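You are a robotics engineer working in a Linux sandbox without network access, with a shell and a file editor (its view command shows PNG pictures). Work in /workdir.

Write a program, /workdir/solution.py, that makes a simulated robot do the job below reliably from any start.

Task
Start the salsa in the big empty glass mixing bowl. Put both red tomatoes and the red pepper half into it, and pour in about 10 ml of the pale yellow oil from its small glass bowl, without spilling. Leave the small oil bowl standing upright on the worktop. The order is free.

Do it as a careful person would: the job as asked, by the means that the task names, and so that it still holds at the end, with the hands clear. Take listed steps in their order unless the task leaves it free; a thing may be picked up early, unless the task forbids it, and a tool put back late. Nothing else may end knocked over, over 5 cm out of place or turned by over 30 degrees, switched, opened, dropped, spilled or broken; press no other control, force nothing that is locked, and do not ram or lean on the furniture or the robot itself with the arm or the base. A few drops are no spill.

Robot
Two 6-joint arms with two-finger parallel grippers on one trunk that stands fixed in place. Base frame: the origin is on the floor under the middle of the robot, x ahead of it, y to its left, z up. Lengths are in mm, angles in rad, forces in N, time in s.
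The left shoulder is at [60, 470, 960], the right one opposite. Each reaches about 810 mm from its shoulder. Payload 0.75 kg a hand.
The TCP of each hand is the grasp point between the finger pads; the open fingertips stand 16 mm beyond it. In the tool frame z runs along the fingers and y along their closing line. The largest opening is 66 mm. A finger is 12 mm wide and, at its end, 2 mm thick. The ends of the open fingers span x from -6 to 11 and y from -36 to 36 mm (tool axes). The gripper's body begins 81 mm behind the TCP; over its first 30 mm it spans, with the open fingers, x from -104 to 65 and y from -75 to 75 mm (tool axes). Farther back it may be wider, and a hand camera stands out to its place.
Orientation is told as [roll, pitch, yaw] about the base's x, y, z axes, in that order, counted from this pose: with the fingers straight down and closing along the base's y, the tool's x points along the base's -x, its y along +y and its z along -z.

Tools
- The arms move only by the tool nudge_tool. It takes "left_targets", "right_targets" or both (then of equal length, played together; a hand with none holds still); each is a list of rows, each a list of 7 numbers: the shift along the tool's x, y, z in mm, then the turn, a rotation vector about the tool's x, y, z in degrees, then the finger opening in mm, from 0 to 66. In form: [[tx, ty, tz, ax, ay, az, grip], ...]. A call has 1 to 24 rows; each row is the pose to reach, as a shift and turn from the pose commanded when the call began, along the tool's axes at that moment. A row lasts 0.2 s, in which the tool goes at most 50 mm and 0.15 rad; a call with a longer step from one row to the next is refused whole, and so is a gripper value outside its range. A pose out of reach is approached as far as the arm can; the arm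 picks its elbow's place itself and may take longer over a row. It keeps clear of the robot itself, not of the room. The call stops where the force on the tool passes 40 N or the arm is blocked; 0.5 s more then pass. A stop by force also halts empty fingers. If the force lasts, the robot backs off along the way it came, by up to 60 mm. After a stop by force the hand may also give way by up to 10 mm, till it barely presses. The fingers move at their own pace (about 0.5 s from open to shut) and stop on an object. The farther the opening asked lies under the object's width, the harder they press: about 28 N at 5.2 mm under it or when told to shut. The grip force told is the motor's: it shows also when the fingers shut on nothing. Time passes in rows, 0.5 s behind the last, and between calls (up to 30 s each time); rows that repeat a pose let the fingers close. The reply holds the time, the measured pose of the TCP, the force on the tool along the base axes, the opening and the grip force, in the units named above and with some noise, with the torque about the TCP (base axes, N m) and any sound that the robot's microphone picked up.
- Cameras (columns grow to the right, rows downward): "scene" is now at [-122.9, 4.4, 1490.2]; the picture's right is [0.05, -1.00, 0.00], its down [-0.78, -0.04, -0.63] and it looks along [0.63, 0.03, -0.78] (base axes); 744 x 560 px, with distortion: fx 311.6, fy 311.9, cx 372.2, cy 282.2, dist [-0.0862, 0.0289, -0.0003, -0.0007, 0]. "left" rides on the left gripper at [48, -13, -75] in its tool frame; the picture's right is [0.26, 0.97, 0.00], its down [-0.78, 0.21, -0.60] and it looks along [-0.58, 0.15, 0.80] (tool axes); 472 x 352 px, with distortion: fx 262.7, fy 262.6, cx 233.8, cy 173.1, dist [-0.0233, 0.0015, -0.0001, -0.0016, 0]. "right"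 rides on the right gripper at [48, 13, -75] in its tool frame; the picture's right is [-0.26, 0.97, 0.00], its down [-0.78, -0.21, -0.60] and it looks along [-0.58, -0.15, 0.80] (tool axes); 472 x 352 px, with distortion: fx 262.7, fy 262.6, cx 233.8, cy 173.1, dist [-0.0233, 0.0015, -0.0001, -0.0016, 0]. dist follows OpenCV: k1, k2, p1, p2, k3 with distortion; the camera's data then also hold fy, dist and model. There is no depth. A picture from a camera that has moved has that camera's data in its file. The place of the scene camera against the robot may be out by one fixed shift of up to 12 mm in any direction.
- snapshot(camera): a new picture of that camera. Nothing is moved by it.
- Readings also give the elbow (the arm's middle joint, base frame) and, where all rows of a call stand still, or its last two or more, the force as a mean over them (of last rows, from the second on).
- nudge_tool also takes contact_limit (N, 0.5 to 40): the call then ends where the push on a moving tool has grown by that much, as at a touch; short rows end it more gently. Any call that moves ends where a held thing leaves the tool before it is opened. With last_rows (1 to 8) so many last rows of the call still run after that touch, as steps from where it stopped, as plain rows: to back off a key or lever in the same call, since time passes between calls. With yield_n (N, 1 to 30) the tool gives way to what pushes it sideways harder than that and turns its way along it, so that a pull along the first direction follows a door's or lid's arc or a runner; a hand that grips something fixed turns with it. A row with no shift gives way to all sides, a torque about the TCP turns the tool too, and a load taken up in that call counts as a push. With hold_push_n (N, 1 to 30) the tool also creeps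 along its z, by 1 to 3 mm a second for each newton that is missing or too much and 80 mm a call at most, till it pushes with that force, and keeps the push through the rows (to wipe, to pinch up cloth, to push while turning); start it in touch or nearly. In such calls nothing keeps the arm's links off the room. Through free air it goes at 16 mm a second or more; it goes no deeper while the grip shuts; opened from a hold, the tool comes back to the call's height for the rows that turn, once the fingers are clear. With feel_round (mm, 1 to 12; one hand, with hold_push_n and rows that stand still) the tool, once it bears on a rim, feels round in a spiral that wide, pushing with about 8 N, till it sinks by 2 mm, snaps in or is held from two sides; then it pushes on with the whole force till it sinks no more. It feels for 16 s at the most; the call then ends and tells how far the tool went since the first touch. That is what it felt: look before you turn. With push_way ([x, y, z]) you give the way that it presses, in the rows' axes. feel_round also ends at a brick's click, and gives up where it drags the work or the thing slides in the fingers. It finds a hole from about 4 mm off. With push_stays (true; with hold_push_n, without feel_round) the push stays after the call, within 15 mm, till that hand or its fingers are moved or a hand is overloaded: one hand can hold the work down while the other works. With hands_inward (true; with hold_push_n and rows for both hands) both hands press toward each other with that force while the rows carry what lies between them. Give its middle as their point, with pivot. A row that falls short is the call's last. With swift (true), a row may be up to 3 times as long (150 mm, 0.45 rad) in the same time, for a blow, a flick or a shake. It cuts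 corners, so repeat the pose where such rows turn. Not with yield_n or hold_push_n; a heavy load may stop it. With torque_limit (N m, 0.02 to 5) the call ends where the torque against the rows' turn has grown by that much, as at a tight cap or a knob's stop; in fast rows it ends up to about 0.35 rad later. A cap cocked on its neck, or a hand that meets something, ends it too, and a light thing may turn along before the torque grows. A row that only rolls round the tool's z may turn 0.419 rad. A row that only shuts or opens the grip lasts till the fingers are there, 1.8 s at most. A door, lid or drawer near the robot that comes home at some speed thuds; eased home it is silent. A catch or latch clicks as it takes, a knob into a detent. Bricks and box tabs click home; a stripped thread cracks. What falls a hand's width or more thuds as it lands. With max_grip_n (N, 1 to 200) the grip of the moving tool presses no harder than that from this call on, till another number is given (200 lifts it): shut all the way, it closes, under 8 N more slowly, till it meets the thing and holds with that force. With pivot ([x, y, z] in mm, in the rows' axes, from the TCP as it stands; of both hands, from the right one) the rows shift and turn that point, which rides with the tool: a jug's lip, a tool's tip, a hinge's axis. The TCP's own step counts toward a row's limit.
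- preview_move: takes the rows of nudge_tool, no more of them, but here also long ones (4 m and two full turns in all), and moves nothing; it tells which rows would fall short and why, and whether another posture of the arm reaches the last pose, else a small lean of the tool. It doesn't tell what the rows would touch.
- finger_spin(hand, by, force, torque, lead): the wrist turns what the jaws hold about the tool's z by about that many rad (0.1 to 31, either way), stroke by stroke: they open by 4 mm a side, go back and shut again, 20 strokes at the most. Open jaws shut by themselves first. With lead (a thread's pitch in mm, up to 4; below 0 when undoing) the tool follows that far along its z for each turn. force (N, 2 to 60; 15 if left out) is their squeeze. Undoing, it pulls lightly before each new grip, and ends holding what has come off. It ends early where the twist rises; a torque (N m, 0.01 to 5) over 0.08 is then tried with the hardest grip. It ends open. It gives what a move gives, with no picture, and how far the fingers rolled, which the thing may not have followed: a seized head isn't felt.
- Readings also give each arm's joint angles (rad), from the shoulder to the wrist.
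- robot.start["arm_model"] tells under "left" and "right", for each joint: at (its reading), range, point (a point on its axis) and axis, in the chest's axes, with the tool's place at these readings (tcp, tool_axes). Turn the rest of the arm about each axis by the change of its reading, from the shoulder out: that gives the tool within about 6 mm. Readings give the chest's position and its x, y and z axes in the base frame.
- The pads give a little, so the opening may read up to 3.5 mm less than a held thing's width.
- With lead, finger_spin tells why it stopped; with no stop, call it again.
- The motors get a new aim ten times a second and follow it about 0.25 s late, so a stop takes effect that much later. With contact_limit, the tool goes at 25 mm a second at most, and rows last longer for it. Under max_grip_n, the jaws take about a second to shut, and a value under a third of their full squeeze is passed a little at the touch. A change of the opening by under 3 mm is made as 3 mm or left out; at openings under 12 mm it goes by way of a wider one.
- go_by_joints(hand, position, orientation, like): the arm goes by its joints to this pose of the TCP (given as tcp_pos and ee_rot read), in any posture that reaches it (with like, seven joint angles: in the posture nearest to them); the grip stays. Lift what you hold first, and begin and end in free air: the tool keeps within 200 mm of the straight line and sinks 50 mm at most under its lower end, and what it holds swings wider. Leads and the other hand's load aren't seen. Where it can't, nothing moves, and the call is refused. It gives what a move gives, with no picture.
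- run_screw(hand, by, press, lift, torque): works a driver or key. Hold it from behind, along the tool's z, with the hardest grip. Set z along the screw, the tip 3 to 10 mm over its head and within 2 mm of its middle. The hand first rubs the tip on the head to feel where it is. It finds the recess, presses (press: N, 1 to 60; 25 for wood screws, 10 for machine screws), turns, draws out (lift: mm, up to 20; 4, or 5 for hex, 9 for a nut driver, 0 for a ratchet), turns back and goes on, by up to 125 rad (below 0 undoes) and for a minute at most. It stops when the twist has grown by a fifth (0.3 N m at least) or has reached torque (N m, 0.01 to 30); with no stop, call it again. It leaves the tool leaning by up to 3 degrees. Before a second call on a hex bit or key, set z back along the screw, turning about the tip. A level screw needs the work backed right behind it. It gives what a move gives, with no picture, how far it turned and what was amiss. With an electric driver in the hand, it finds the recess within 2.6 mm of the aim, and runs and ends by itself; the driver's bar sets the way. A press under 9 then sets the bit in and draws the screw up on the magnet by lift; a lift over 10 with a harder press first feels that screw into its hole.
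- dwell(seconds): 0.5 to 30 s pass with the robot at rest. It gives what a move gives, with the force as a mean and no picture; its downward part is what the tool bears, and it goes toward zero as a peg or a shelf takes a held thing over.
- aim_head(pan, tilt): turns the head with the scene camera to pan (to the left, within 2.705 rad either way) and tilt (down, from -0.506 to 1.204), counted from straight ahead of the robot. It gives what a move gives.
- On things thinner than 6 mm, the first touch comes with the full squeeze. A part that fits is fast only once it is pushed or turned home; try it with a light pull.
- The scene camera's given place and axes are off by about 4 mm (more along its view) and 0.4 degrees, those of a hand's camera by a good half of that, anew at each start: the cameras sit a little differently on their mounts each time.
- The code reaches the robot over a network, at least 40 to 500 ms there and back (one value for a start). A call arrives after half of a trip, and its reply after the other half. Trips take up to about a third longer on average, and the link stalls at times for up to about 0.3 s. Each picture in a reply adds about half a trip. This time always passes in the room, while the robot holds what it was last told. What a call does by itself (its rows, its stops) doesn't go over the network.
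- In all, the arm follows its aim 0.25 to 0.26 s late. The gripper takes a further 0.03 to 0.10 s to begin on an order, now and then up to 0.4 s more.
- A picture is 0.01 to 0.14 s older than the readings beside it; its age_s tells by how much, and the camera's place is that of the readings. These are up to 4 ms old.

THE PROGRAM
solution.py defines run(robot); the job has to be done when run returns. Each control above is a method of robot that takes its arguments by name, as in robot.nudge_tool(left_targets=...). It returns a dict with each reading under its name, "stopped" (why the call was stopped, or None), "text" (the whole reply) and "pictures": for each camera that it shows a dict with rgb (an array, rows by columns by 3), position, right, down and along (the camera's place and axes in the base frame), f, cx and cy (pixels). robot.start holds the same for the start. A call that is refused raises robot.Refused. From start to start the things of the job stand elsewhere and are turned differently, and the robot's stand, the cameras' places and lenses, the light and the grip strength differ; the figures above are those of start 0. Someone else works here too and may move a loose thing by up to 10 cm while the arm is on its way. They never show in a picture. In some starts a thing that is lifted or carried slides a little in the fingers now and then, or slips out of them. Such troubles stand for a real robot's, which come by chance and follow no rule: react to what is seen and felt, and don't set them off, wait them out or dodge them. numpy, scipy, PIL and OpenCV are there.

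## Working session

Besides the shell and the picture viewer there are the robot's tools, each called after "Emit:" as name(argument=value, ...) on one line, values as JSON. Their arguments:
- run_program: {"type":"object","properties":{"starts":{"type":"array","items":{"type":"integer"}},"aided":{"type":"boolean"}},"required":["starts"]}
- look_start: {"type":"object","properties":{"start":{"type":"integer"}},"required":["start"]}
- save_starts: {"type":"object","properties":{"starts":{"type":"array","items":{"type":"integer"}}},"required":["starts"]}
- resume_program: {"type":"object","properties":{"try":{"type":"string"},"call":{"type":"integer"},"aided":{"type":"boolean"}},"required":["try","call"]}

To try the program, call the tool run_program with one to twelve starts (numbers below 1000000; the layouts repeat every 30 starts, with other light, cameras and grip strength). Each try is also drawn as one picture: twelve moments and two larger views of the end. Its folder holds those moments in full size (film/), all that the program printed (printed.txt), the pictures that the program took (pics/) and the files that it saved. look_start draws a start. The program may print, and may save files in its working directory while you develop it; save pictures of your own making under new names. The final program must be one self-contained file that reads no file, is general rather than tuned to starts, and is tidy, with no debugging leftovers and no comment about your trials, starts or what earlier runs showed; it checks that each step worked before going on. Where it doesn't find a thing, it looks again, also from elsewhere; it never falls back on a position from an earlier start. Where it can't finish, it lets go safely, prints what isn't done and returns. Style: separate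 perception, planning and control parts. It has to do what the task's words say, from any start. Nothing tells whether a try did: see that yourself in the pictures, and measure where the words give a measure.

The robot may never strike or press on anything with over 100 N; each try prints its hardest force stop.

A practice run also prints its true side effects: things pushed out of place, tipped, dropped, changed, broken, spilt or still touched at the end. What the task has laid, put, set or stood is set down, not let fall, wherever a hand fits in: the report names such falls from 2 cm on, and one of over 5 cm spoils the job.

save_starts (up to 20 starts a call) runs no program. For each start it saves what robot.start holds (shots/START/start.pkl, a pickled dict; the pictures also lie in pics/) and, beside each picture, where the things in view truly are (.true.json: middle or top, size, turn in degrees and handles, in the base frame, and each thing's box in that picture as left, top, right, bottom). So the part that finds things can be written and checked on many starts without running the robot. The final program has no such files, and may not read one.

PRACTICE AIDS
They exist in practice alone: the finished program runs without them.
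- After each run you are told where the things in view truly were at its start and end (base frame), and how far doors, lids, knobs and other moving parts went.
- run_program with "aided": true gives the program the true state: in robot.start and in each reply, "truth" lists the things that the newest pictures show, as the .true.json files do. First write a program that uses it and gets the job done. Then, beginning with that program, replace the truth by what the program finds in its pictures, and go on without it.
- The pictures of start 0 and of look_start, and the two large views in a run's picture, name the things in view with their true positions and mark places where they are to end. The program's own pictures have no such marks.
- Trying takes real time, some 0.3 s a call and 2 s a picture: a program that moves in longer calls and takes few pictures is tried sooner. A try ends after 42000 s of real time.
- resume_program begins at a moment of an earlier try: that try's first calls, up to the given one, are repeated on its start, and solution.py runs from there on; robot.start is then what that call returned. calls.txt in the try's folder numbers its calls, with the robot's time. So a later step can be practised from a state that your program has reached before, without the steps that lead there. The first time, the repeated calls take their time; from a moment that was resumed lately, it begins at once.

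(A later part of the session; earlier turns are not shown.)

```bash
cd /workdir; cat src/e_arm.py; cat src/x_dbg.py
```

```text
# ---------------------------------------------------------------- control: one arm

class Blocked(Trouble):
    """A move that the robot has stopped by itself."""


def rows_between(start, end):
    return subdivide([start, end], 45, 0.14)[1:]


class Arm:
    """Moves one hand to true poses, leading each soft joint by what its friction and sag take."""

    SAG = np.array([0.0, -0.008, -0.004, 0.0, 0.0, 0.0])
    FRICTION = np.array([0.003, 0.013, 0.009, 0.004, 0.006, 0.003])
    # A lead that is left standing lets the joints creep on. This one lets the hand settle and never rise.
    SETTLING = np.array([0.0, 0.013, 0.006, 0.0, 0.0, 0.0])

    def __init__(self, robot, side):
        start = robot.start
        self.robot, self.side, self.mirror = robot, side, 1 if side == "right" else -1
        chest = Pose(start["chest position"], Rotation.from_matrix(np.array(start["chest axes"]).T).as_matrix())
        self.chain = Chain(start["arm_model"][side], chest)
        self.read(start)
        self.aim = self.settled = self.reading
        picture = (start["pictures"] if side in start["pictures"] else robot.snapshot(camera=side)["pictures"])[side]
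        self.calibration = Calibration(self.chain, self.reading.inverse() @ View(picture).pose)
        self.planner = Planner(self.calibration, self.mirror)
        self.home, self.way_back = Pose([300, -470 * self.mirror, 1160], FINGERS_DOWN), []
        self.sag, self.friction, self.way = self.SAG.copy(), self.FRICTION.copy(), np.zeros(6)
        self.grip, self.fingertips_seen = self.width, 0
        self.holds, self.grasp, self.held_width = None, None, 0.0

    def read(self, reply):
        self.reading = Pose(reply[self.side + "_tcp_pos"],
                            Rotation.from_euler("xyz", reply[self.side + "_ee_rot"]).as_matrix() @ FINGERS_DOWN)
        q = np.array(reply[self.side + "_joint angles"], float)[self.chain.used]
        finer = self.chain.inverse(self.reading, q)
        self.q = finer if finer is not None and np.abs(finer - q).max() < 0.01 else q
        self.width = reply[self.side + "_width"]

    @property
    def pose(self):
        return self.calibration.tool(self.q)

    def play(self, aims, **options):
        """Sends the aims as rows."""
        for first in range(0, len(aims), 24):
            part = aims[first:first + 24]
            rows = [[*map(float, self.aim.inner(aim.p)), *map(float, np.degrees(turn_of(self.aim.R.T @ aim.R))),
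                     float(self.grip)] for aim in part]
            reply = self.robot.nudge_tool(**{self.side + "_targets": rows}, **options)
            self.read(reply)
            stopped = reply["stopped"] or ""
            self.aim = self.reading if stopped else part[-1]
            if self.holds and (self.width < 0.4 * self.held_width or "left the tool" in stopped):
                lost, self.holds = self.holds, None
                raise Trouble(f"the {lost} slipped out of the {self.side} hand")
            if stopped:
                raise Blocked(f"the {self.side} arm was {stopped}")

    def paced(self, poses, step, swing):
        """One pose for each row, along straight lines through the poses, easing in and out."""
        poses = [self.pose] + list(poses)
        spans = [max(d / step, a / swing, 1e-6) for d, a in (u.gap(v) for u, v in zip(poses, poses[1:]))]
        marks = np.r_[0, np.cumsum(spans)]
        count = int(np.ceil(marks[-1])) + (2 if marks[-1] > 0.5 else 0)
        speeds = np.minimum(1, np.minimum(np.arange(1, count + 1), np.arange(count, 0, -1)) / 3)
        paced = []
        for mark in np.cumsum(speeds) / speeds.sum() * marks[-1]:
            k = min(int(np.searchsorted(marks, mark)), len(spans)) - 1
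            paced.append(poses[k].toward(poses[k + 1], (mark - marks[k]) / spans[k]))
        return paced

    def follow(self, poses):
        """Moves through the poses, one in each row."""
        q, track = self.q, []
        for pose in poses:
            q = self.calibration.joints(self.planner.within_reach(pose, 12), q)
            if q is None or not self.chain.allows(q, -0.03):
                raise Trouble(f"the {self.side} arm cannot reach along its way")
            track.append(q)
        last, aims, moved = self.q, [], np.zeros(6, bool)
        for q in track:
            goes = np.abs(q - last) > 0.0012
            moved |= goes
            self.way, last = np.where(goes, np.sign(q - last), self.way), np.where(goes, q, last)
            aims += rows_between(aims[-1] if aims else self.aim, self.leading(q))
        self.settled = self.chain.forward(q + self.sag + self.SETTLING)[0]
        self.play(aims + aims[-1:] + (aims[-1:] + rows_between(aims[-1], self.settled) if self.holds == "oil bowl" else []))
        miss = np.clip(q - self.q, -0.02, 0.02) * moved
        self.sag = np.clip(self.sag + 0.6 * miss, self.SAG - 0.03, self.SAG + 0.03)
        self.friction = np.clip(self.friction + 0.3 * miss * self.way, 0.3 * self.FRICTION, 2.5 * self.FRICTION)
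        if np.abs(q - self.q).max() > 0.035:
            # More than friction explains: the robot has cut the command short, so take it from the readings.
            self.aim = self.settled = self.leading(self.q)

    def leading(self, q):
        return self.chain.forward(q + self.sag + self.way * self.friction)[0]

    def rest_of(self, way):
        """The part of the way that lies ahead of the hand."""
        way, here = subdivide(way, 10, 0.05), self.pose
        nearest = np.argmin([np.dot(here.gap(pose), (1, 150)) for pose in way])
        return way[min(nearest + 1, len(way) - 1):]

    def go(self, *poses, within=None, step=30.0, swing=0.09, stops=4):
        """Moves through the poses and, with a tolerance, corrects until the last is met.

        In free air a stop comes from the joints' friction, so the move is taken up again after that many of them.
        """
        corrections = 4 if within else 0
        while True:
            start = self.pose
            try:
                self.follow(self.paced(poses, step, swing))
            except Blocked:
                if self.planner.spare_reach(self.pose) < self.planner.spare + 20:
                    self.planner.spare = min(self.planner.spare + 3, 40)
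                if stops == 0:
                    raise
                poses, stops = self.rest_of([start, *poses]), stops - 1
                continue
            distance, angle = self.pose.gap(poses[-1])
            if corrections == 0 or (distance < within and angle < within / 150):
                return
            poses, corrections = poses[-1:], corrections - 1

    def descend(self, *poses, **options):
        """Goes in among the things, and remembers the way out."""
        self.way_back = [*poses[::-1], self.pose, *self.way_back[1:]]
        self.go(*poses, stops=0, **options)

    def withdraw(self):
        """Goes back out along the way that it remembers."""
        if self.way_back:
            self.go(*self.rest_of(self.way_back), step=14, swing=0.04)
        self.way_back = []

    def travel(self, goal, **options):
        """Moves from one high pose to another, over everything. The oil bowl goes straight, which keeps it upright."""
        shape = hand_shape(OPEN, self.mirror)
        if self.holds == "oil bowl":
            self.go(goal, step=15, swing=0.04, **options)
        elif self.holds:
            self.go(*self.planner.crossing(self.q, goal, np.vstack([shape, self.grasp.shape])), step=22, swing=0.07, **options)
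        else:
            self.go(*self.planner.crossing(self.q, goal, shape), step=36, swing=0.11, **options)

    def park(self):
        """Takes the hand out of the way, if it is empty."""
        self.withdraw()
        if not self.holds:
            self.grip = OPEN
            if self.pose.gap(self.home)[0] > 40:
                self.travel(self.home)

    def take(self, name, grasp, force, least, most):
        """Shuts the fingers on a thing whose width should lie between least and most."""
        self.grip = 0.0
        self.play(rows_between(self.aim, self.settled) + [self.settled] * 2, max_grip_n=force)
        if not least < self.width < most:
            self.let_go(grasp.opening)
            raise Trouble(f"the fingers missed the {name}")
        self.holds, self.grasp, self.held_width = name, grasp, self.width

    def let_go(self, opening):
        self.holds, self.grip = None, opening
        self.play([self.aim] * 3)

    def look(self, worktop):
        """A new picture of this hand's camera, with its true pose."""
        view = View(self.robot.snapshot(camera=self.side)["pictures"][self.side])
        read = view.pose @ self.calibration.mount.inverse()
        q = self.chain.inverse(read, self.q)
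        if q is not None and np.abs(q - self.q).max() < 0.03:
            self.q = q
        if self.width > OPEN - 1 and self.fingertips_seen < 6:
            for tip, pixel in fingertips(view, self.calibration.camera_on_tool(), self.mirror):
                self.calibration.learn_fingertip(view, tip, pixel)
                self.fingertips_seen += 1
        view.pose = self.calibration.camera(self.q)
        cov = worktop.locate(view, self.calibration.count < 2, [(self.pose.p, 30)] if self.holds else [])
        view.located = cov is not None
        if view.located:
            self.calibration.learn(self.q, view.pose, cov)
            view.pose = self.calibration.camera(self.q)
        return view


import pickle, time, traceback
np.set_printoptions(suppress=True, precision=2, linewidth=200)
LOG=[]; CALLS=[]
import builtins
OUT=open('log.txt','w')
def print(*a):
    builtins.print(*a,file=OUT,flush=True)
    if str(a[0]).startswith(('POURED','Done','Not done')): builtins.print(*a)
class Rec:
    def __init__(s,r): s.r=r; s.start=r.start; s.Refused=r.Refused; s.n=0; s.t=0; s.truth=r.start.get('truth')
    def __getattr__(s,name):
        f=getattr(s.r,name)
        def g(**kw):
            if s.n>int(LIMIT): raise KeyboardInterrupt('too many calls')
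            rep=f(**kw); s.n+=1; s.t=rep.get('t',s.t)
            if 'truth' in rep: s.truth=rep['truth']
            if name in('nudge_tool','dwell'):
                s.rep=rep; CALLS.append((s.n,name,kw,{k:v for k,v in rep.items() if k not in('pictures','text','truth')}))
                for line in rep['text'].split('\n'):
                    if line and not line.startswith(('t:','left_','right_','chest','head','left joints','right joints','truth')) and 'stops so far' not in line: print('  [%d] TEXT'%s.n,line[:120])
            if name=='snapshot': s.pic=rep['pictures'][kw['camera']]
            return rep
        return g
LIMIT=400
def PR(p): return (p.p,p.R)
def keep(robot,tag,view,**kw):
    LOG.append(dict(tag=tag,n=robot.n,t=robot.t,pic=robot.pic,pose=PR(view.pose),truth=robot.truth,**kw))
def caller():
    return '/'.join(f.name for f in traceback.extract_stack()[:-2] if f.name in vars(Job) and f.name not in('repeat',))
_go,_look,_scene,_take,_let,_update=Arm.go,Arm.look,Survey.from_head,Arm.take,Arm.let_go,Survey.update
def go(arm,*poses,**kw):
    n=arm.robot.n; _go(arm,*poses,**kw); a=arm.pose; b=poses[-1]; r=arm.robot.rep
    print('[%d %.0fs] go'%(arm.robot.n,arm.robot.t),caller().split('/')[-1],arm.side[0],b.p.round(),'lean %.2f'%np.arccos(-b.R[2,2]),'sp %.0f'%arm.planner.spare_reach(a),'calls',arm.robot.n-n,'err',(a.p-b.p).round(1),np.degrees(turn_of(a.R@b.R.T)).round(1),'w',arm.width,'F %.0f'%norm(np.array(r[arm.side+'_contact_force'])))
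def look(arm,W):
    e=arm.calibration.camera(arm.q); v=_look(arm,W)
    print('[%d] look'%arm.robot.n,arm.side[0],v.located,'upd',(v.pose.p-e.p).round(1),np.degrees(turn_of(v.pose.R@e.R.T)).round(1),'scale %.4f+-%.4f'%(arm.calibration.scale(),arm.calibration.cov[12,12]**.5))
    keep(arm.robot,caller(),v,side=arm.side,tool=PR(arm.pose),q=arm.q,width=arm.width,x=arm.calibration.x.copy(),located=v.located,holds=arm.holds,shape=arm.grasp.shape if arm.holds else None)
    return v
def scene(s):
    v=_scene(s); keep(s.robot,'scene '+caller(),v,side='scene'); return v
def take(arm,*a):
    try: _take(arm,*a)
    finally: print('[%d] TAKE'%arm.robot.n,a[0],arm.width,arm.robot.rep[arm.side+'_finger_force'])
def let(arm,o):
    w=arm.width; _let(arm,o); print('[%d] LETGO'%arm.robot.n,w,'->',arm.width)
def update(s,*a,**k):
    r=_update(s,*a,**k); print('   survey',r,'bowl',None if s.bowl is None else s.bowl[:2],'oil',None if s.oil is None else s.oil[:2].round(),[(t.kind[:3],*map(int,t.centre[:2].round())) for t in s.vegetables]); return r
Arm.go,Arm.look,Survey.from_head,Arm.take,Arm.let_go,Survey.update=go,look,scene,take,let,update
def spy(name,show=lambda r,a:r,owner=None):
    f=getattr(owner,name) if owner else globals()[name]
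    def g(*a,**k):
        r=f(*a,**k); print('  ',name,None if r is None else show(r,a)); return r
    if owner: setattr(owner,name,g)
    else: globals()[name]=g
spy('measure_oil',lambda r,a:'%s %.2f ml share %.2f'%(r[0][:2],oil_volume(r[1]/a[2]),r[2])); spy('vegetable_shift'); spy('bowl_contents',lambda r,a:(r[0],[b[:2] for b in r[1]])); spy('pouring_tilt',lambda r,a:np.degrees(r))
spy('release',lambda r,a:'fall %.0f at %s'%(r.fall,(r.pose.outer(a[3]).mean(0)-a[1].bowl).round()),Planner)
_run=run
def run(robot):
    robot=Rec(robot)
    try: _run(robot)
    except KeyboardInterrupt as e: print(e)
    finally: pickle.dump((robot.start,LOG),open('log.pkl','wb')); pickle.dump(CALLS,open('calls.pkl','wb'))
_tipping=Pour.tipping
def tipping(pour,tilt):
    LOG.append(dict(tag='pour',n=0,tilt=tilt,spout=PR(pour.spout),direction=pour.direction,lip=pour.lip)); print('PEAK %.1f'%np.degrees(tilt)); return _tipping(pour,tilt)
Pour.tipping=tipping
_tip=Job.tip_oil_bowl
def tip(self,arm,held):
    LOG.append(dict(tag='held',n=0,held=PR(held))); _tip(self,arm,held)
Job.tip_oil_bowl=tip
_left=Job.left_to_do
def left(job):
    print('POURED',[round(float(job.oil_in_bowl(k)),1) for k in range(len(job.oil_radii))],[round(float(oil_volume(r/job.oil_arm.calibration.scale())),1) for r in job.close_radii],TROUBLES); return _left(job)
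Job.left_to_do=left
TROUBLES=[]
_ti=Trouble.__init__
def ti(s,*a): TROUBLES.append(a[0][:70]); _ti(s,*a)
Trouble.__init__=ti
```

```bash
cd /workdir; cat src/d_plan.py
```

```text
# ---------------------------------------------------------------- planning: shapes and obstacles

BOWL_FLOOR = TOP + 6
SAFE = TOP + BIG_HEIGHT + 20     # things travel above this height
LIP_HEIGHT = BIG_HEIGHT + 44     # over the worktop, when pouring: all of the small bowl stays above the big one's rim
PAD = np.array([3.3, 0.0, 0.0])  # the middle between the finger pads, on the tool
BALL = PAD + [0.0, 0.0, 6.0]     # the middle of a held tomato, on the tool


def along(corners, spacing):
    """Points on the lines from corner to corner."""
    corners = np.array(corners, float)
    return np.vstack([np.linspace(a, b, int(norm(b - a) / spacing) + 2) for a, b in zip(corners, corners[1:])])


def rings(levels, count=16):
    return np.vstack([radius * heading(np.arange(count) * 2 * np.pi / count) + height * UP for radius, height in levels])


@lru_cache(None)
def hand_shape(opening, mirror):
    """Points on the hand's outline, in the tool's frame."""
    finger = [(16, -1, 9, 36), (0, -7, 11, 41), (-20, -14, 17, 49), (-40, -21, 25, 59), (-55, -27, 29, 62), (-72, -23, 21, 60)]
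    parts = [along([(level[edge], side * (level[3] - (OPEN - opening) / 2), level[0]) for level in finger], 10)
             for edge in (1, 2) for side in (-1, 1)]
    boxes = [(-23, 23, -76, 76, (-79, -99)), (-30, 30, -30, 30, (-79,)), (38, 62, 2, 22, (-72, -92)),
             (-112, -60, -23, 23, (-96, -136)), (-42, 25, -25, 25, (-99, -135)), (-28, 28, -28, 28, (-165, -200))]
    for x0, x1, y0, y1, levels in boxes:
        parts += [along([(x0, y0, z), (x1, y0, z), (x1, y1, z), (x0, y1, z), (x0, y0, z)], 16) for z in levels]
    return np.unique(np.vstack(parts), axis=0) * [1, mirror, 1]


def vegetable_shape(thing):
    """Points on a vegetable as it lies."""
    if thing.kind == "tomato":
        return thing.centre + 24.5 * rings([(np.cos(a), 0.92 * np.sin(a)) for a in np.linspace(-1.5, 1.5, 7)], 10)
    outline = thing.outline[::max(1, len(thing.outline) // 16)] - thing.centre
    return thing.centre + np.vstack([outline * share - UP * depth for share, depth in ((1, 0), (0.9, 13), (0.6, 24), (0.25, 28))])


SMALL_BOWL_SHAPE = rings([(25, 0), (33, 12), (38, 26), (41, 29), (41, 38)])


class Room:
    """What a hand has to keep clear of: the mixing bowl's wall, and lumps given as (middle, radius, top)."""

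    WALL = np.array([(0, 3), (48, 3), (60, 11), (73, 26), (83, 41), (90, 56), (95, 72), (97, 80), (100, 84), (100, 96)])
    GAPS = cv2.distanceTransform(cv2.polylines(np.ones((300, 300), np.uint8), [WALL.astype(np.int32)], False, 0),
                                 cv2.DIST_L2, 5) - 3

    def __init__(self, bowl, lumps=()):
        self.bowl = bowl
        self.lumps = np.array([(*centre[:2], radius, top) for centre, radius, top in lumps]).reshape(-1, 4)

    def without(self, point):
        return Room(self.bowl, [(lump, lump[2], lump[3]) for lump in self.lumps if norm(lump[:2] - point[:2]) > 25])

    def clearance(self, points):
        """The least gap between these points and any obstacle; below 0 where they meet one."""
        points = points[points[:, 2] < SAFE]
        if len(points) == 0:
            return 20.0
        radius = np.hypot(points[:, 0] - self.bowl[0], points[:, 1] - self.bowl[1])
        gap = self.GAPS[np.clip(points[:, 2] - TOP + 0.5, 0, 299).astype(int), np.minimum(radius + 0.5, 299).astype(int)].min()
        if len(self.lumps):
            aside = norm(points[:, None, :2] - self.lumps[:, :2]) - self.lumps[:, 2]
            gap = min(gap, np.maximum(aside, points[:, None, 2] - self.lumps[:, 3]).min())
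        return float(gap)

    def resting_heights(self, contents, places, shapes, margin):
        """How low each shape's origin can come over each place, over the bowl and the balls that lie in it."""
        grid = plane_grid(self.bowl - 250, self.bowl + 250, 2, 0)[..., :2]
        profile = TOP + np.where(self.GAPS < margin, np.arange(300)[:, None], 0).max(0)
        floor = profile[np.minimum(norm(grid - self.bowl[:2]) + 0.5, 299).astype(int)]
        for ball in contents:
            rise = (TOMATO_RADIUS + margin / 2) ** 2 - norm(grid - ball[:2]) ** 2
            floor = np.maximum(floor, (ball[2] + np.sqrt(np.abs(rise))) * (rise > 0))
        heights = []
        for place in places:
            cells = np.clip((place[:, None, :2] + shapes[..., :2] - grid[0, 0]) / 2 + 0.5, 0, 249).astype(int)
            heights.append((floor[cells[..., 0], cells[..., 1]] - shapes[..., 2]).max(1))
        return np.array(heights)

    def cost(self, way, shape, wanted=10.0):
        """What it costs to move the shape along the way: nothing with the wanted gap, everything with none."""
        gap = self.clearance(way[-1].outer(shape))
        if gap > 0:
            for pose in subdivide(way, 15, 0.15):
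                gap = min(gap, self.clearance(pose.outer(shape)))
        return np.inf if gap <= 0 else (max(0.0, wanted - gap) / 4) ** 2


def subdivide(way, step, swing):
    poses = [way[0]]
    for a, b in zip(way, way[1:]):
        distance, angle = a.gap(b)
        count = int(max(distance / step, angle / swing)) + 1
        poses += [a.toward(b, (k + 1) / count) for k in range(count)]
    return poses


# ---------------------------------------------------------------- planning: ways of one hand

def cheapest(costs, complete, tries=20000):
    """The best plan, or None. complete(index, spare) gives a candidate's extra cost and plan, or None."""
    best, best_cost = None, np.inf
    for flat in np.argsort(costs, axis=None)[:tries]:
        index = np.unravel_index(flat, costs.shape)
        if costs[index] >= best_cost - 0.1:
            break
        result = complete(*index, best_cost - costs[index])
        if result:
            best_cost, best = costs[index] + result[0], result[1]
    return best


class Grasp:
    """How to take a thing: the way in, the way out, the opening, and the thing's shape on the tool."""

    def __init__(self, way_in, way_out, opening, shape):
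        self.way_in, self.way_out, self.opening, self.shape = way_in, way_out, opening, shape
        self.pose = way_in[-1]

    def place(self):
        return self.pose.outer(self.shape).mean(0)

    def shifted(self, shift):
        return Grasp(*([pose.shifted(shift) for pose in way] for way in (self.way_in, self.way_out)), self.opening, self.shape)


class Release:
    """How to lay a thing into the mixing bowl: the way in, the pose in which to let go, and how far it then drops."""

    def __init__(self, way_in, pose, fall):
        self.way_in, self.pose, self.fall = way_in, pose, fall


class Planner:
    """Searches for poses and ways that one arm can reach and that keep clear of the room."""

    LEANS = (0.15, 0.3, 0.42, 0.54, 0.66, 0.78, 0.9, 1.0)

    def __init__(self, calibration, mirror):
        self.calibration, self.chain, self.mirror = calibration, calibration.chain, mirror
        # The reach that is left unused: in a stretched arm the joints' friction reads as a force that stops it.
        self.spare = 25.0
        turns = [(0.0, 0.0)] + [(side, lean) for lean in self.LEANS for side in np.arange(-6, 6) * np.pi / 6]
        self.axes = np.array([tool_axes(side, lean, side - twist) for side, lean in turns for twist in np.arange(-7, 8) * 0.39])

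    def azimuth(self, point):
        return bearing(point - self.calibration.shoulder())

    def axes_at(self, point):
        return turn(UP * self.azimuth(point)) @ self.axes

    def strain(self, places, axes):
        """How awkward tool poses are: leaning, twisted or near the end of the arm's reach. Infinite beyond it."""
        arm = places + axes @ self.chain.wrist - self.calibration.shoulder()
        spare = self.calibration.reach() - norm(arm)
        side = np.cross(UP, unit(arm * [1, 1, 0]))
        lean = np.arccos(np.clip(-axes[..., 2, 2], -1, 1))
        twist = np.arctan2(np.sum(axes[..., 0] * side, -1), np.sum(axes[..., 1] * side, -1))
        cost = (lean / 0.6) ** 2 + (np.sum(axes[..., 2] * side, -1) / 0.6) ** 2 + (twist / 1.8) ** 2
        return np.where(spare > self.spare, cost + (np.maximum(55 - spare, 0) / 22) ** 2, np.inf)

    def spare_reach(self, pose):
        return self.calibration.reach() - norm(pose.outer(self.chain.wrist) - self.calibration.shoulder())

    def within_reach(self, pose, spare):
        """The pose, drawn level toward the shoulder until that much of the arm's reach is left."""
        arm = pose.outer(self.chain.wrist) - self.calibration.shoulder()
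        allowed = np.sqrt(max((self.calibration.reach() - spare) ** 2 - arm[2] ** 2, 0))
        return pose.shifted(-unit(at_height(arm, 0)) * max(0.0, norm(arm[:2]) - allowed))

    def lifted(self, pose, height):
        """A pose that much higher, in which the arm is not stretched farther than is easy, or than it was."""
        return self.within_reach(pose.shifted(UP * height), np.clip(self.spare_reach(pose), self.spare, 45))

    def raised(self, pose, shape):
        return self.lifted(pose, max(0.0, SAFE - pose.outer(shape)[:, 2].min()))

    def can_follow(self, way):
        q = None
        for pose in subdivide(way, 60, 0.4):
            q = self.calibration.joints(pose, q)
            if q is None or not self.chain.allows(q, 0.07) or q[4] < 0.25:
                return False
        return True

    def crossing(self, q, goal, shape):
        """Poses from these readings to the goal's posture, on a way by the joints that stays high."""
        end = self.calibration.joints(goal)
        if end is None:
            raise Trouble("a pose is out of reach")
        shares = np.linspace(0, 1, int(np.abs(end - q).max() / 0.15) + 3)
        for arch in np.arange(0, 0.5, 0.05):
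            way = [self.calibration.tool(q + t * (end - q) - np.eye(6)[1] * arch * np.sin(np.pi * t)) for t in shares]
            lowest = [pose.outer(shape)[:, 2].min() for pose in way]
            if min(lowest) > min(lowest[0], lowest[-1], SAFE) - 3:
                break
        return way[1:-1] + [goal]

    def viewpoint(self, room, target, slant=(0, 0)):
        """A high pose from which the camera sees the target between the open fingers, from above or at a slant."""
        camera, hand, axes = self.calibration.camera_on_tool(), hand_shape(OPEN, self.mirror), self.axes_at(target)
        sights = axes @ camera.R @ unit(np.array([0, -0.33, 1]))
        drop = ((camera.p - hand) @ axes[:, 2].T).max(0)
        distances = np.maximum(205, (SAFE + drop - target[2]) / np.maximum(-sights[:, 2], 0.1))
        places = target - sights * distances[:, None] - axes @ camera.p
        costs = self.strain(places, axes) + 12 * norm(sights - [*slant, -1]) ** 2

        def complete(i, spare):
            line = target - sights[i] * np.arange(30, 150, 8)[:, None]
            extra = 0 if room is None else np.clip(25 - Room(room.bowl).clearance(line), 0, 25) / 10
            pose = Pose(places[i], axes[i])
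            return (extra, pose) if extra < spare and self.can_follow([pose]) else None

        return cheapest(costs, complete)

    def complete_grasp(self, room, pose, opening, back, body, spare):
        """The extra cost and the Grasp that end at this pose, or None. The body is the thing's shape as it lies."""
        hand = hand_shape(opening, self.mirror)
        if pose.outer(hand)[:, 2].min() < TOP + 3 or room.clearance(pose.outer(hand)) <= 0:
            return None
        near = pose.shifted(-back * pose.R[:, 2])
        way_in = [self.raised(near, hand), near, pose]
        cost = room.cost(way_in, hand)
        if cost >= spare:
            return None
        # What stands under the mixing bowl's rim is first drawn out from under it.
        overhang = max(0.0, BIG_RIM + 12 - norm((body - room.bowl)[:, :2]).min())
        free = pose.shifted(12 * UP + overhang * unit(at_height(body.mean(0) - room.bowl, 0)))
        shape = pose.inner(body)
        loaded = np.vstack([hand, shape])
        way_out = [pose, free, self.raised(free, loaded)]
        cost += room.cost(way_out[1:], loaded, 6)
        if cost >= spare or not self.can_follow(way_in + way_out[1:]):
            return None
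        return cost, Grasp(way_in, way_out, opening, shape)

    def grasp_vegetable(self, room, thing):
        if thing.kind == "tomato":
            axes = self.axes_at(thing.centre)
            middles, costs = thing.centre + 3 * UP - 3 * axes[:, :, 2], (axes[:, 2, 1] / 0.35) ** 2
        else:
            options = [(middle, tool_axes(angle + flip - np.pi / 2, lean), cost)
                       for middle, angle, cost in spans(thing) for flip in (0, np.pi) for lean in np.arange(-0.9, 0.91, 0.15)]
            if not options:
                return None
            middles, axes, costs = map(np.array, zip(*options))
        places, body = middles - axes @ PAD, vegetable_shape(thing)
        return cheapest(costs + self.strain(places, axes),
                        lambda i, spare: self.complete_grasp(room, Pose(places[i], axes[i]), OPEN, 52, body, spare))

    def release(self, room, contents, shape, opening):
        """The Release that lays the held shape lowest into the mixing bowl, or None."""
        hand, axes = hand_shape(opening, self.mirror), self.axes_at(room.bowl)
        axes = axes[self.strain(room.bowl + 50 * UP - 45 * heading(self.azimuth(room.bowl)), axes) < 6]
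        spots = np.vstack([rings([(radius, 0)], max(1, radius // 3)) for radius in (0, 16, 26, 34, 42, 50)])
        places = room.bowl + spots[:, None] - axes @ shape.mean(0)
        for points, margin, first in ((shape, 3, True), (hand[hand[:, 2] > -140], 6, False)):
            heights = room.resting_heights(contents, places, points @ axes.transpose(0, 2, 1), margin)
            places[..., 2] = heights if first else np.maximum(places[..., 2], heights)
        falls = places[..., 2] + (shape @ axes[:, 2].T).min(0) - BOWL_FLOOR
        # The first thing goes to one side, which leaves room for the others.
        aside = norm(spots - 40 * heading(self.azimuth(room.bowl) + 1.1 * self.mirror)) / 16
        costs = (falls / 8) ** 2 + 0.4 * self.strain(places, axes) + (norm(spots) / 60 if len(contents) else aside)[:, None] ** 2
        loaded = np.vstack([hand, shape])

        def complete(k, i, spare):
            pose = Pose(places[k, i], axes[i])
            way = [self.raised(pose, loaded), self.lifted(pose, 35), pose]
            cost = room.cost(way[:2] + [way[1].toward(pose, 0.8)], loaded, 6)
            return (cost, Release(way[:2], pose, falls[k, i])) if cost < spare and self.can_follow(way) else None

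        return cheapest(np.where(falls < 44, costs, np.inf), complete, 1500)

    def meeting(self, other, bowl, ball):
        """Poses near the mixing bowl in which this hand offers the ball on its tool and the other takes it; or None."""
        offer = tool_axes(self.mirror * np.pi / 2, 1.0, self.mirror * np.pi / 2)
        take = tool_axes(other.mirror * np.pi / 2, 1.0, np.pi)
        spots = np.linspace(at_height(bowl, SAFE + 45), [300, 0, SAFE + 45], 16)
        costs = self.strain(spots - offer @ ball, offer) + other.strain(spots - take @ BALL, take) + norm(spots - spots[0]) / 60

        def complete(i, spare):
            poses = Pose(spots[i] - offer @ ball, offer), Pose(spots[i] - take @ BALL, take)
            return (0, poses) if self.can_follow(poses[:1]) and other.can_follow(poses[1:]) else None

        return cheapest(costs, complete)

    def free_place(self, room):
        """A Grasp, to be run backward, that lays a tomato on a free spot on this arm's side of the mixing bowl; or None."""
        for offset in plane_grid((0, 170), (90, 330), 40, 22).reshape(-1, 3):
            ball = Vegetable("tomato", room.bowl + offset * [1, -self.mirror, 1], None)
            grasp = room.clearance(vegetable_shape(ball)) > 10 and self.grasp_vegetable(room, ball)
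            if grasp:
                return grasp
        return None

    def pinch(self, room, foot, tilt):
        """A Grasp of the small bowl by its wall, from which it can be poured into the mixing bowl."""
        options = []
        for side in self.azimuth(foot) + np.arange(24) * np.pi / 12:
            outward = heading(side)
            fingers, closing = -np.cos(0.3) * UP - np.sin(0.3) * outward, np.cos(0.3) * outward - np.sin(0.3) * UP
            square = np.column_stack([np.cross(self.mirror * closing, fingers), self.mirror * closing, fingers])
            pad = foot + SMALL_HEIGHT * UP + 40.3 * outward + 8 * fingers
            for slant in (0, 0.25, -0.25, 0.5, -0.5, 0.75, -0.75):
                axes = turn(closing * slant) @ square
                options.append((pad - axes @ (PAD + [0, 0, 8]), axes, (slant / 0.25) ** 2))
        places, axes, costs = map(np.array, zip(*options))

        def complete(i, spare):
            result = self.complete_grasp(room, Pose(places[i], axes[i]), 22, 40, foot + SMALL_BOWL_SHAPE, spare)
            if result:
                grasp = result[1]
                if self.pour(room, grasp.way_out[-1], grasp.pose.inverse() @ Pose(foot, np.eye(3)), tilt):
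                    return result
            return None

        return cheapest(costs + self.strain(places, axes), complete)

    def put_back(self, room, grasp):
        """The Grasp, run backward, that sets its thing down on the nearest free spot; or None."""
        for shift in rings([(0, 0)], 1).tolist() + rings([(25, 0), (50, 0), (75, 0)], 12).tolist():
            pose = grasp.pose.shifted(shift)
            body = pose.outer(grasp.shape)
            result = room.clearance(body) > 0 and self.complete_grasp(room, pose, grasp.opening, 45, body, np.inf)
            if result:
                return result[1]
        return None

    def pour(self, room, start, held, tilt):
        """A Pour for the small bowl that sits on the tool as held, carried upright from the start pose."""
        loaded = np.vstack([hand_shape(4, self.mirror), held.outer(SMALL_BOWL_SHAPE)])
        pinched, outward = bearing(held.inner(PAD)), turn(UP * self.azimuth(room.bowl))
        sides = [(side, ((abs(side) - 1.9) / 0.5) ** 2 + 1.5 * (side < 0)) for side in (1.55, 1.9, 2.3, 2.7, -1.55, -1.9, -2.3)]
        spots = np.vstack([rings([(radius, LIP_HEIGHT)], max(1, radius // 5)) for radius in (0, 25, 42)]) @ outward.T
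        pours, costs = [], []
        for side, cost in sides:
            spout = held @ Pose(np.zeros(3), turn(UP * (pinched + self.mirror * side)))
            for swing in np.arange(-12, 13) * 0.2:
                pours.append(Pour(spout, bearing(start.R @ spout.R[:, 0]) + swing, room.bowl))
                costs.append(cost + (swing / 2) ** 2)
        strain = 0
        for angle in (Pour.READY, tilt + 0.08):
            poses = [pour.pose(angle) for pour in pours]
            strain += 0.5 * self.strain(spots[:, None] + [pose.p for pose in poses], np.array([pose.R for pose in poses]))
        costs = strain + costs + (norm(spots[:, None, :2]) / 35) ** 2

        def complete(k, i, spare):
            pour = Pour(pours[i].spout, pours[i].direction, room.bowl + spots[k])
            if room.clearance(pour.pose(tilt).outer(loaded)) <= 0:
                return None
            pour.way_in = [self.raised(pour.pose(0), loaded), pour.pose(Pour.READY)]
            way = pour.way_in + [pour.pose(angle) for angle in np.linspace(Pour.READY, tilt + 0.08, 5)[1:]]
            cost = room.cost(way, loaded, 12)
            return (cost, pour) if cost < spare and self.can_follow([start] + way) else None

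        return cheapest(costs, complete, 3000)


class Pour:
    """Tool poses that tilt the small bowl about its lip. The spout is the bowl's pose on the tool, x toward the lip."""

    READY = 0.3      # a tilt at which the oil is still far from the lip

    def __init__(self, spout, direction, lip):
        self.spout, self.direction, self.lip, self.way_in = spout, direction, lip, []

    def pose(self, tilt):
        axes = turn(UP * self.direction) @ turn([0, tilt, 0])
        return Pose(self.lip - axes @ [SMALL_RIM, 0, SMALL_HEIGHT], axes) @ self.spout.inverse()

    def tipping(self, peak):
        """One pose for each row: briskly over to the peak tilt and straight back, since a trickle clings to the glass."""
        over, back = np.arange(peak, self.READY, -0.05)[::-1], np.arange(peak, self.READY, -0.08)
        return [self.pose(tilt) for tilt in (*over, *back, self.READY)]


def pouring_tilt(volume):
    """The peak tilt of a brisk tip after which the small bowl keeps this much oil."""
    return np.radians(np.interp(volume, [2, 6.5, 10, 14.6, 20.5, 28, 38, 50], [67, 57, 52.3, 47.8, 43.3, 38, 32.5, 27]))


def spans(thing):
    """Where the fingers can close across an outline: the middle, the closing line's bearing, and a cost."""
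    outline = along(np.vstack([thing.outline, thing.outline[:1]]), 1.0) - thing.centre
    for angle in np.arange(0, np.pi, 0.13):
        closing, aside = heading(angle), heading(angle + np.pi / 2)
        depth, offset = outline @ closing, outline @ aside
        for shift in np.arange(-12, 13, 3):
            strips = [depth[np.abs(offset - shift - nudge) < 8] for nudge in (-3, 0, 3)]
            if min(map(len, strips)) == 0:
                continue
            ends = np.array([(strip.min(), strip.max()) for strip in strips])
            width, slopes = ends[1, 1] - ends[1, 0], (ends[2] - ends[0]) / 6
            if 30 < width < OPEN - 4:
                cost = (max(width - 52, 0) / 4) ** 2 + np.sum((slopes / 0.25) ** 2) + (shift / 9) ** 2
                yield thing.centre + closing * ends[1].mean() + aside * shift - 3 * UP, angle, cost
```

```bash
cd /workdir; cat src/c_find.py
```

```text
# ---------------------------------------------------------------- perception: the things of the job

ZONE = np.array([[200.0, -540.0], [830.0, 480.0]])     # the part of the worktop that the hands can reach
MOVED = 130.0                                          # how far a thing may have been moved between two looks
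TOMATO_RADIUS = 23.5
PEPPER_HEIGHT = 29.0
BIG_RIM, BIG_HEIGHT = 102.0, 98.0
SMALL_RIM, SMALL_HEIGHT = 39.5, 38.0


def in_zone(point):
    return bool(np.all(point[:2] > ZONE[0]) and np.all(point[:2] < ZONE[1]))


def in_sight(view, centre):
    return view.shows(centre + 42 * heading(np.arange(16)[None] * np.pi / 8)).mean() > 0.8


def disc_kernel(inner, outer, step):
    n = int(outer / step) + 1
    x, y = np.mgrid[-n:n + 1, -n:n + 1] * step
    return x, y, ((np.hypot(x, y) >= inner) & (np.hypot(x, y) <= outer)).astype(np.float32)


def convolve(image, kernel):
    return cv2.filter2D(image.astype(np.float32), -1, kernel, borderType=cv2.BORDER_CONSTANT)


def fit_circle(points, centre, radius, scale):
    fit = least_squares(lambda x: norm(points[:, :2] - x[:2]) - x[2], [centre[0], centre[1], radius],
                        loss="cauchy", f_scale=scale)
    return at_height(fit.x, centre[2]), fit.x[2], np.abs(fit.fun)


def find_mixing_bowl(views, last=None):
    """The middle of the big bowl's foot, from the edges that run round its rim; or None. Where it was last is favoured."""
    step = 2.0
    points = plane_grid(ZONE[0] - BIG_RIM, ZONE[1] + BIG_RIM, step, TOP + BIG_HEIGHT)
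    x, y, _ = disc_kernel(0, BIG_RIM + 8, step)
    ring = np.exp(-0.5 * ((np.hypot(x, y) - BIG_RIM) / 2.5) ** 2)
    ring /= ring.sum()
    twice = 2 * np.arctan2(y, x)
    score, cover = 0.0, 0.0
    for view in views:
        seen = cv2.erode(view.shows(points).astype(np.uint8), np.ones((3, 3), np.uint8)) > 0
        if not seen.any():
            continue
        grey = blur(view.grey, max(0.3, 0.4 * step * view.f / (view.pose.p[2] - TOP)))
        gx, gy = np.gradient(blur(view.sample(grey, points, cv2.INTER_CUBIC), 0.5))
        energy = blur(gx * gx + gy * gy, 1)
        weight = seen / (energy + 2 * np.median(energy[seen]) + 1e-9)
        score += convolve(blur(gx * gx - gy * gy, 1) * weight, ring * np.cos(twice))
        score += convolve(blur(2 * gx * gy, 1) * weight, ring * np.sin(twice))
        cover += convolve(seen, ring)
    if not np.any(cover):
        return None
    score /= np.maximum(cover, 0.8 * cover.max())
    if last is not None:
        distance = norm((points - last)[..., :2])
        score += 0.08 * (distance < 7) - 0.1 * (distance > MOVED)
    best = np.unravel_index(score.argmax(), score.shape)
    rival = score[norm(points - points[best]) > 30].max()
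    return at_height(points[best], TOP) if score[best] > max(0.25, 1.2 * rival) else None


def spot_oil(view, not_at, last=None):
    """Roughly where a pale yellow disc lies on bare worktop, near where it was last and outside the given circles; or None."""
    step = 2.0
    points = plane_grid(ZONE[0] - 60, ZONE[1] + 60, step, TOP + 15)
    seen = view.shows(points)
    if not seen.any():
        return None
    tint = view.sample(blur(view.tint, 1), points)
    tint -= masked_blur(tint, seen & (np.abs(tint - np.median(tint[seen])) < 0.05), 30)
    oily = np.clip(tint / 0.06, 0, 1) * seen

    def share(mask, inner, outer):
        kernel = disc_kernel(inner, outer, step)[2]
        return convolve(mask, kernel) / np.maximum(convolve(seen, kernel), 0.6 * kernel.sum())

    score = share(oily * (tint < 0.3), 0, 27) - 2 * share(oily, 38, 60)
    for centre, radius in not_at:
        score[norm((points - centre)[..., :2]) < radius] = 0
    if last is not None:
        score[norm(points - last) > MOVED] = 0
    best = np.unravel_index(score.argmax(), score.shape)
    return points[best] if score[best] > 0.45 and in_zone(points[best]) else None


def oil_level(radius):
    """The oil's height over the small bowl's foot when its surface has this radius."""
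    return 16.1 + (radius - 32.45) / 0.68


def oil_volume(radius):
    return 28.0 + np.pi * (radius ** 3 - 32.45 ** 3) / (3 * 0.68) / 1000


def oil_edge(view, centre, radius, reach):
    """Points near the circle where the oil's tint ends."""
    angles, step = np.linspace(0, 2 * np.pi, 120, endpoint=False), 0.2
    offsets = np.arange(-reach - 2, reach + 2, step)
    points = centre + heading(angles)[:, None] * (radius + offsets)[:, None]
    tint = np.pad(view.sample(view.tint, points), ((6, 6), (0, 0)), mode="wrap")
    fall = -np.gradient(cv2.GaussianBlur(tint, (0, 0), sigmaX=3, sigmaY=1)[6:-6], axis=1) / step
    edge = []
    for angle, row, seen in zip(angles, fall, view.shows(points)):
        k = 10 + row[10:-10].argmax()
        if seen[max(k - 8, 0):k + 9].all() and row[k] > max(0.012, row[k - 1], row[k + 1]):
            edge.append(centre + heading(angle) * (radius + offsets[k] + step * peak_offset(*row[k - 1:k + 2])))
    return np.reshape(edge, (-1, 3))


def measure_oil(view, rough, scale):
    """The standing small bowl's foot, the radius of the oil in it, and the share of its edge that was seen; or None."""
    centre, radius = rough, 31.0
    for reach in (9, 4, 2, 1.5):
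        centre = view.on_plane(view.project(centre), TOP + scale * oil_level(radius / scale))
        edge = oil_edge(view, centre, radius, reach)
        if len(edge) < 30:
            return None
        centre, radius, misses = fit_circle(edge, centre, radius, reach / 6)
        if not 22 < radius < 38:
            return None
    share = np.sum(misses < 0.5) / 120
    return (at_height(centre, TOP), radius, share) if share > 0.3 else None


class Vegetable:
    """A red thing: its kind, its middle, and its outline from above."""

    def __init__(self, kind, centre, outline):
        self.kind, self.centre, self.outline = kind, centre, outline


def redness(view):
    ratio = blur(np.log((view.rgb[..., 0] + 8) / (view.rgb[..., 1] + 8)), 0.6)
    return ratio - np.median(ratio[view.free > 0])


def red_patches(view, points):
    """Which of a grid's points look red."""
    red = view.sample(redness(view), points) > 0.55
    return cv2.morphologyEx(red.astype(np.uint8), cv2.MORPH_OPEN, np.ones((3, 3), np.uint8)) > 0


def round_things(outline, tolerance):
    """The middles of tomato-sized circles that follow most of their length along a flat outline."""
    found = []
    for start in outline[::max(1, len(outline) // 10)]:
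        guess = at_height(start + TOMATO_RADIUS * unit(outline.mean(0) - start), 0)
        near = outline[norm(outline - guess[:2]) < 1.35 * TOMATO_RADIUS]
        centre, radius, _ = fit_circle(near, guess, TOMATO_RADIUS, tolerance)
        rim = outline[np.abs(norm(outline - centre[:2]) - radius) < tolerance] - centre[:2]
        sectors = len(set(np.floor(np.arctan2(rim[:, 1], rim[:, 0]) / (np.pi / 12))))
        if sectors >= 17 and abs(radius - TOMATO_RADIUS) < 3.5 and all(norm(centre - other) > 20 for other in found):
            found.append(centre)
    return found


def find_vegetables(view):
    """The tomatoes and the pepper half in a picture."""
    ratio, found = redness(view), []
    mask = cv2.morphologyEx((ratio > 0.55).astype(np.uint8), cv2.MORPH_OPEN, np.ones((3, 3), np.uint8))
    mask = cv2.morphologyEx(mask, cv2.MORPH_CLOSE, np.ones((3, 3), np.uint8))
    for contour in cv2.findContours(mask, cv2.RETR_EXTERNAL, cv2.CHAIN_APPROX_NONE)[0]:
        pixels = contour[:, 0].astype(float)
        centre = view.on_plane(pixels.mean(0), TOP + 22)
        if len(pixels) < 16 or not in_zone(centre):
            continue
        pixels += 0.5 * unit(pixels - pixels.mean(0) + 1e-6)
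        # The outline as seen square on, in mm at the thing's distance.
        sight, rays = unit(centre - view.pose.p), view.rays(pixels)
        across = unit(np.cross(sight, view.pose.R[:, 1]))
        frame = Pose(centre, np.column_stack([across, np.cross(sight, across), sight]))
        flat = frame.inner(view.pose.p + rays * (norm(centre - view.pose.p) / (rays @ sight))[:, None])[:, :2]
        size = np.sqrt(cv2.contourArea(flat.astype(np.float32)) / np.pi)
        around = view.on_plane(view.project(frame.outer(np.c_[1.3 * flat, np.zeros(len(flat))])), TOP)[None]
        seen = view.shows(around)
        if not 18 < size < 45 or not seen.any() or np.percentile(view.sample(ratio, around)[seen], 30) > 0.2:
            continue
        balls = round_things(flat, 0.7 + 0.25 * norm(centre - view.pose.p) / view.f)
        if len(balls) == 2 or (balls and size < 1.13 * TOMATO_RADIUS):
            for ball in balls:
                middle = view.on_plane(view.project(frame.outer(ball)), TOP + 22)
                found.append(Vegetable("tomato", middle, middle + TOMATO_RADIUS * heading(np.arange(24) * np.pi / 12)))
        elif size > 24:
            outline = view.on_plane(pixels, TOP + PEPPER_HEIGHT)
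            # From aside the near flank shows below the cut face; take it off the outline.
            away = unit(at_height(sight, 0))
            facing = np.clip(-2 * unit(outline - outline.mean(0)) @ away, 0, 1)
            outline += facing[:, None] * away * 24 * (-1 / sight[2] - 1)
            moments = cv2.moments(outline[:, :2].astype(np.float32))
            middle = np.array([moments["m10"] / moments["m00"], moments["m01"] / moments["m00"], TOP + PEPPER_HEIGHT])
            found.append(Vegetable("pepper half", middle, outline))
    return found


def vegetable_shift(view, points):
    """How far, on the level, a red thing lies from these points on its skin; None if it is not near them."""
    centre, reach, half = points.mean(0), 16, 56
    grid = plane_grid(centre - half - reach, centre + half + reach + 0.5, 1.0, centre[2])
    red = red_patches(view, grid)
    evidence = red.astype(np.float32) - (view.shows(grid) & ~red)
    outline = (view.on_plane(view.project(points), centre[2]) - centre + half)[:, 1::-1]
    expected = cv2.fillConvexPoly(np.zeros((2 * half + 1,) * 2, np.float32), cv2.convexHull(np.round(outline).astype(np.int32)), 1)
    pattern = 2 * expected - cv2.dilate(expected, cv2.getStructuringElement(cv2.MORPH_ELLIPSE, (13, 13)))
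    fit = blur(cv2.matchTemplate(evidence, pattern, cv2.TM_CCORR), 1.5)
    best = np.array(np.unravel_index(fit.argmax(), fit.shape))
    seen = cv2.matchTemplate(np.abs(evidence), np.abs(pattern), cv2.TM_CCORR)[tuple(best)]
    if fit.max() < 0.55 * seen or seen < 0.35 * expected.sum() or np.abs(best - reach).max() == reach:
        return None
    return at_height(best - reach, 0)


def bowl_contents(view, bowl):
    """The red area in the mixing bowl, and the middles of balls that cover it, counted from the bowl's foot."""
    points = plane_grid(bowl - 90, bowl + 90, 2.0, TOP + 28)
    red = red_patches(view, points) & (norm((points - bowl)[..., :2]) < 80)
    depth, balls = 2 * cv2.distanceTransform(red.astype(np.uint8), cv2.DIST_L2, 5), []
    while depth.max() > 12:
        balls.append(points[np.unravel_index(blur(depth, 1).argmax(), depth.shape)] - bowl)
        depth[norm(points - bowl - balls[-1]) < 26] = 0
    return 4.0 * red.sum(), balls


class Survey:
    """Where the things of the job are, by the newest pictures that show them."""

    def __init__(self, robot):
        self.robot = robot
        robot.aim_head(pan=0.0, tilt=0.75)
        self.scene = self.from_head()
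        self.worktop = Worktop(self.scene)
        self.bowl, self.oil, self.vegetables, self.not_oil = None, None, [], []

    def from_head(self):
        return View(self.robot.snapshot(camera="scene")["pictures"]["scene"])

    def update(self, *hand_views, holding=None):
        """Takes in a new picture from the head, and those given. Tells whether they show the mixing bowl."""
        self.scene = self.from_head()
        views = [*hand_views, self.scene]
        bowl = find_mixing_bowl(views if self.bowl is None else views[-1:], self.bowl)
        if bowl is not None:
            self.bowl = bowl
        if self.bowl is not None and holding != "oil bowl":
            self.update_oil(views)
        if self.bowl is not None and holding in (None, "oil bowl"):
            self.update_vegetables(views)
        return bowl is not None

    def update_oil(self, views):
        not_at = [(self.bowl, BIG_RIM)] + [(spot, 40) for spot in self.not_oil]
        spots = (spot_oil(view, not_at, self.oil) for view in views if self.oil is None or in_sight(view, self.oil))
        self.oil = next((spot for spot in spots if spot is not None), self.oil)

    def update_vegetables(self, views):
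        hidden = [thing for thing in self.vegetables if not any(in_sight(view, thing.centre) for view in views)]
        self.vegetables = []
        for thing in sum(map(find_vegetables, views), []) + hidden:
            outside = norm((thing.centre - self.bowl)[:2]) > 78
            if outside and all(norm(thing.centre - other.centre) > 35 for other in self.vegetables):
                self.vegetables.append(thing)
```

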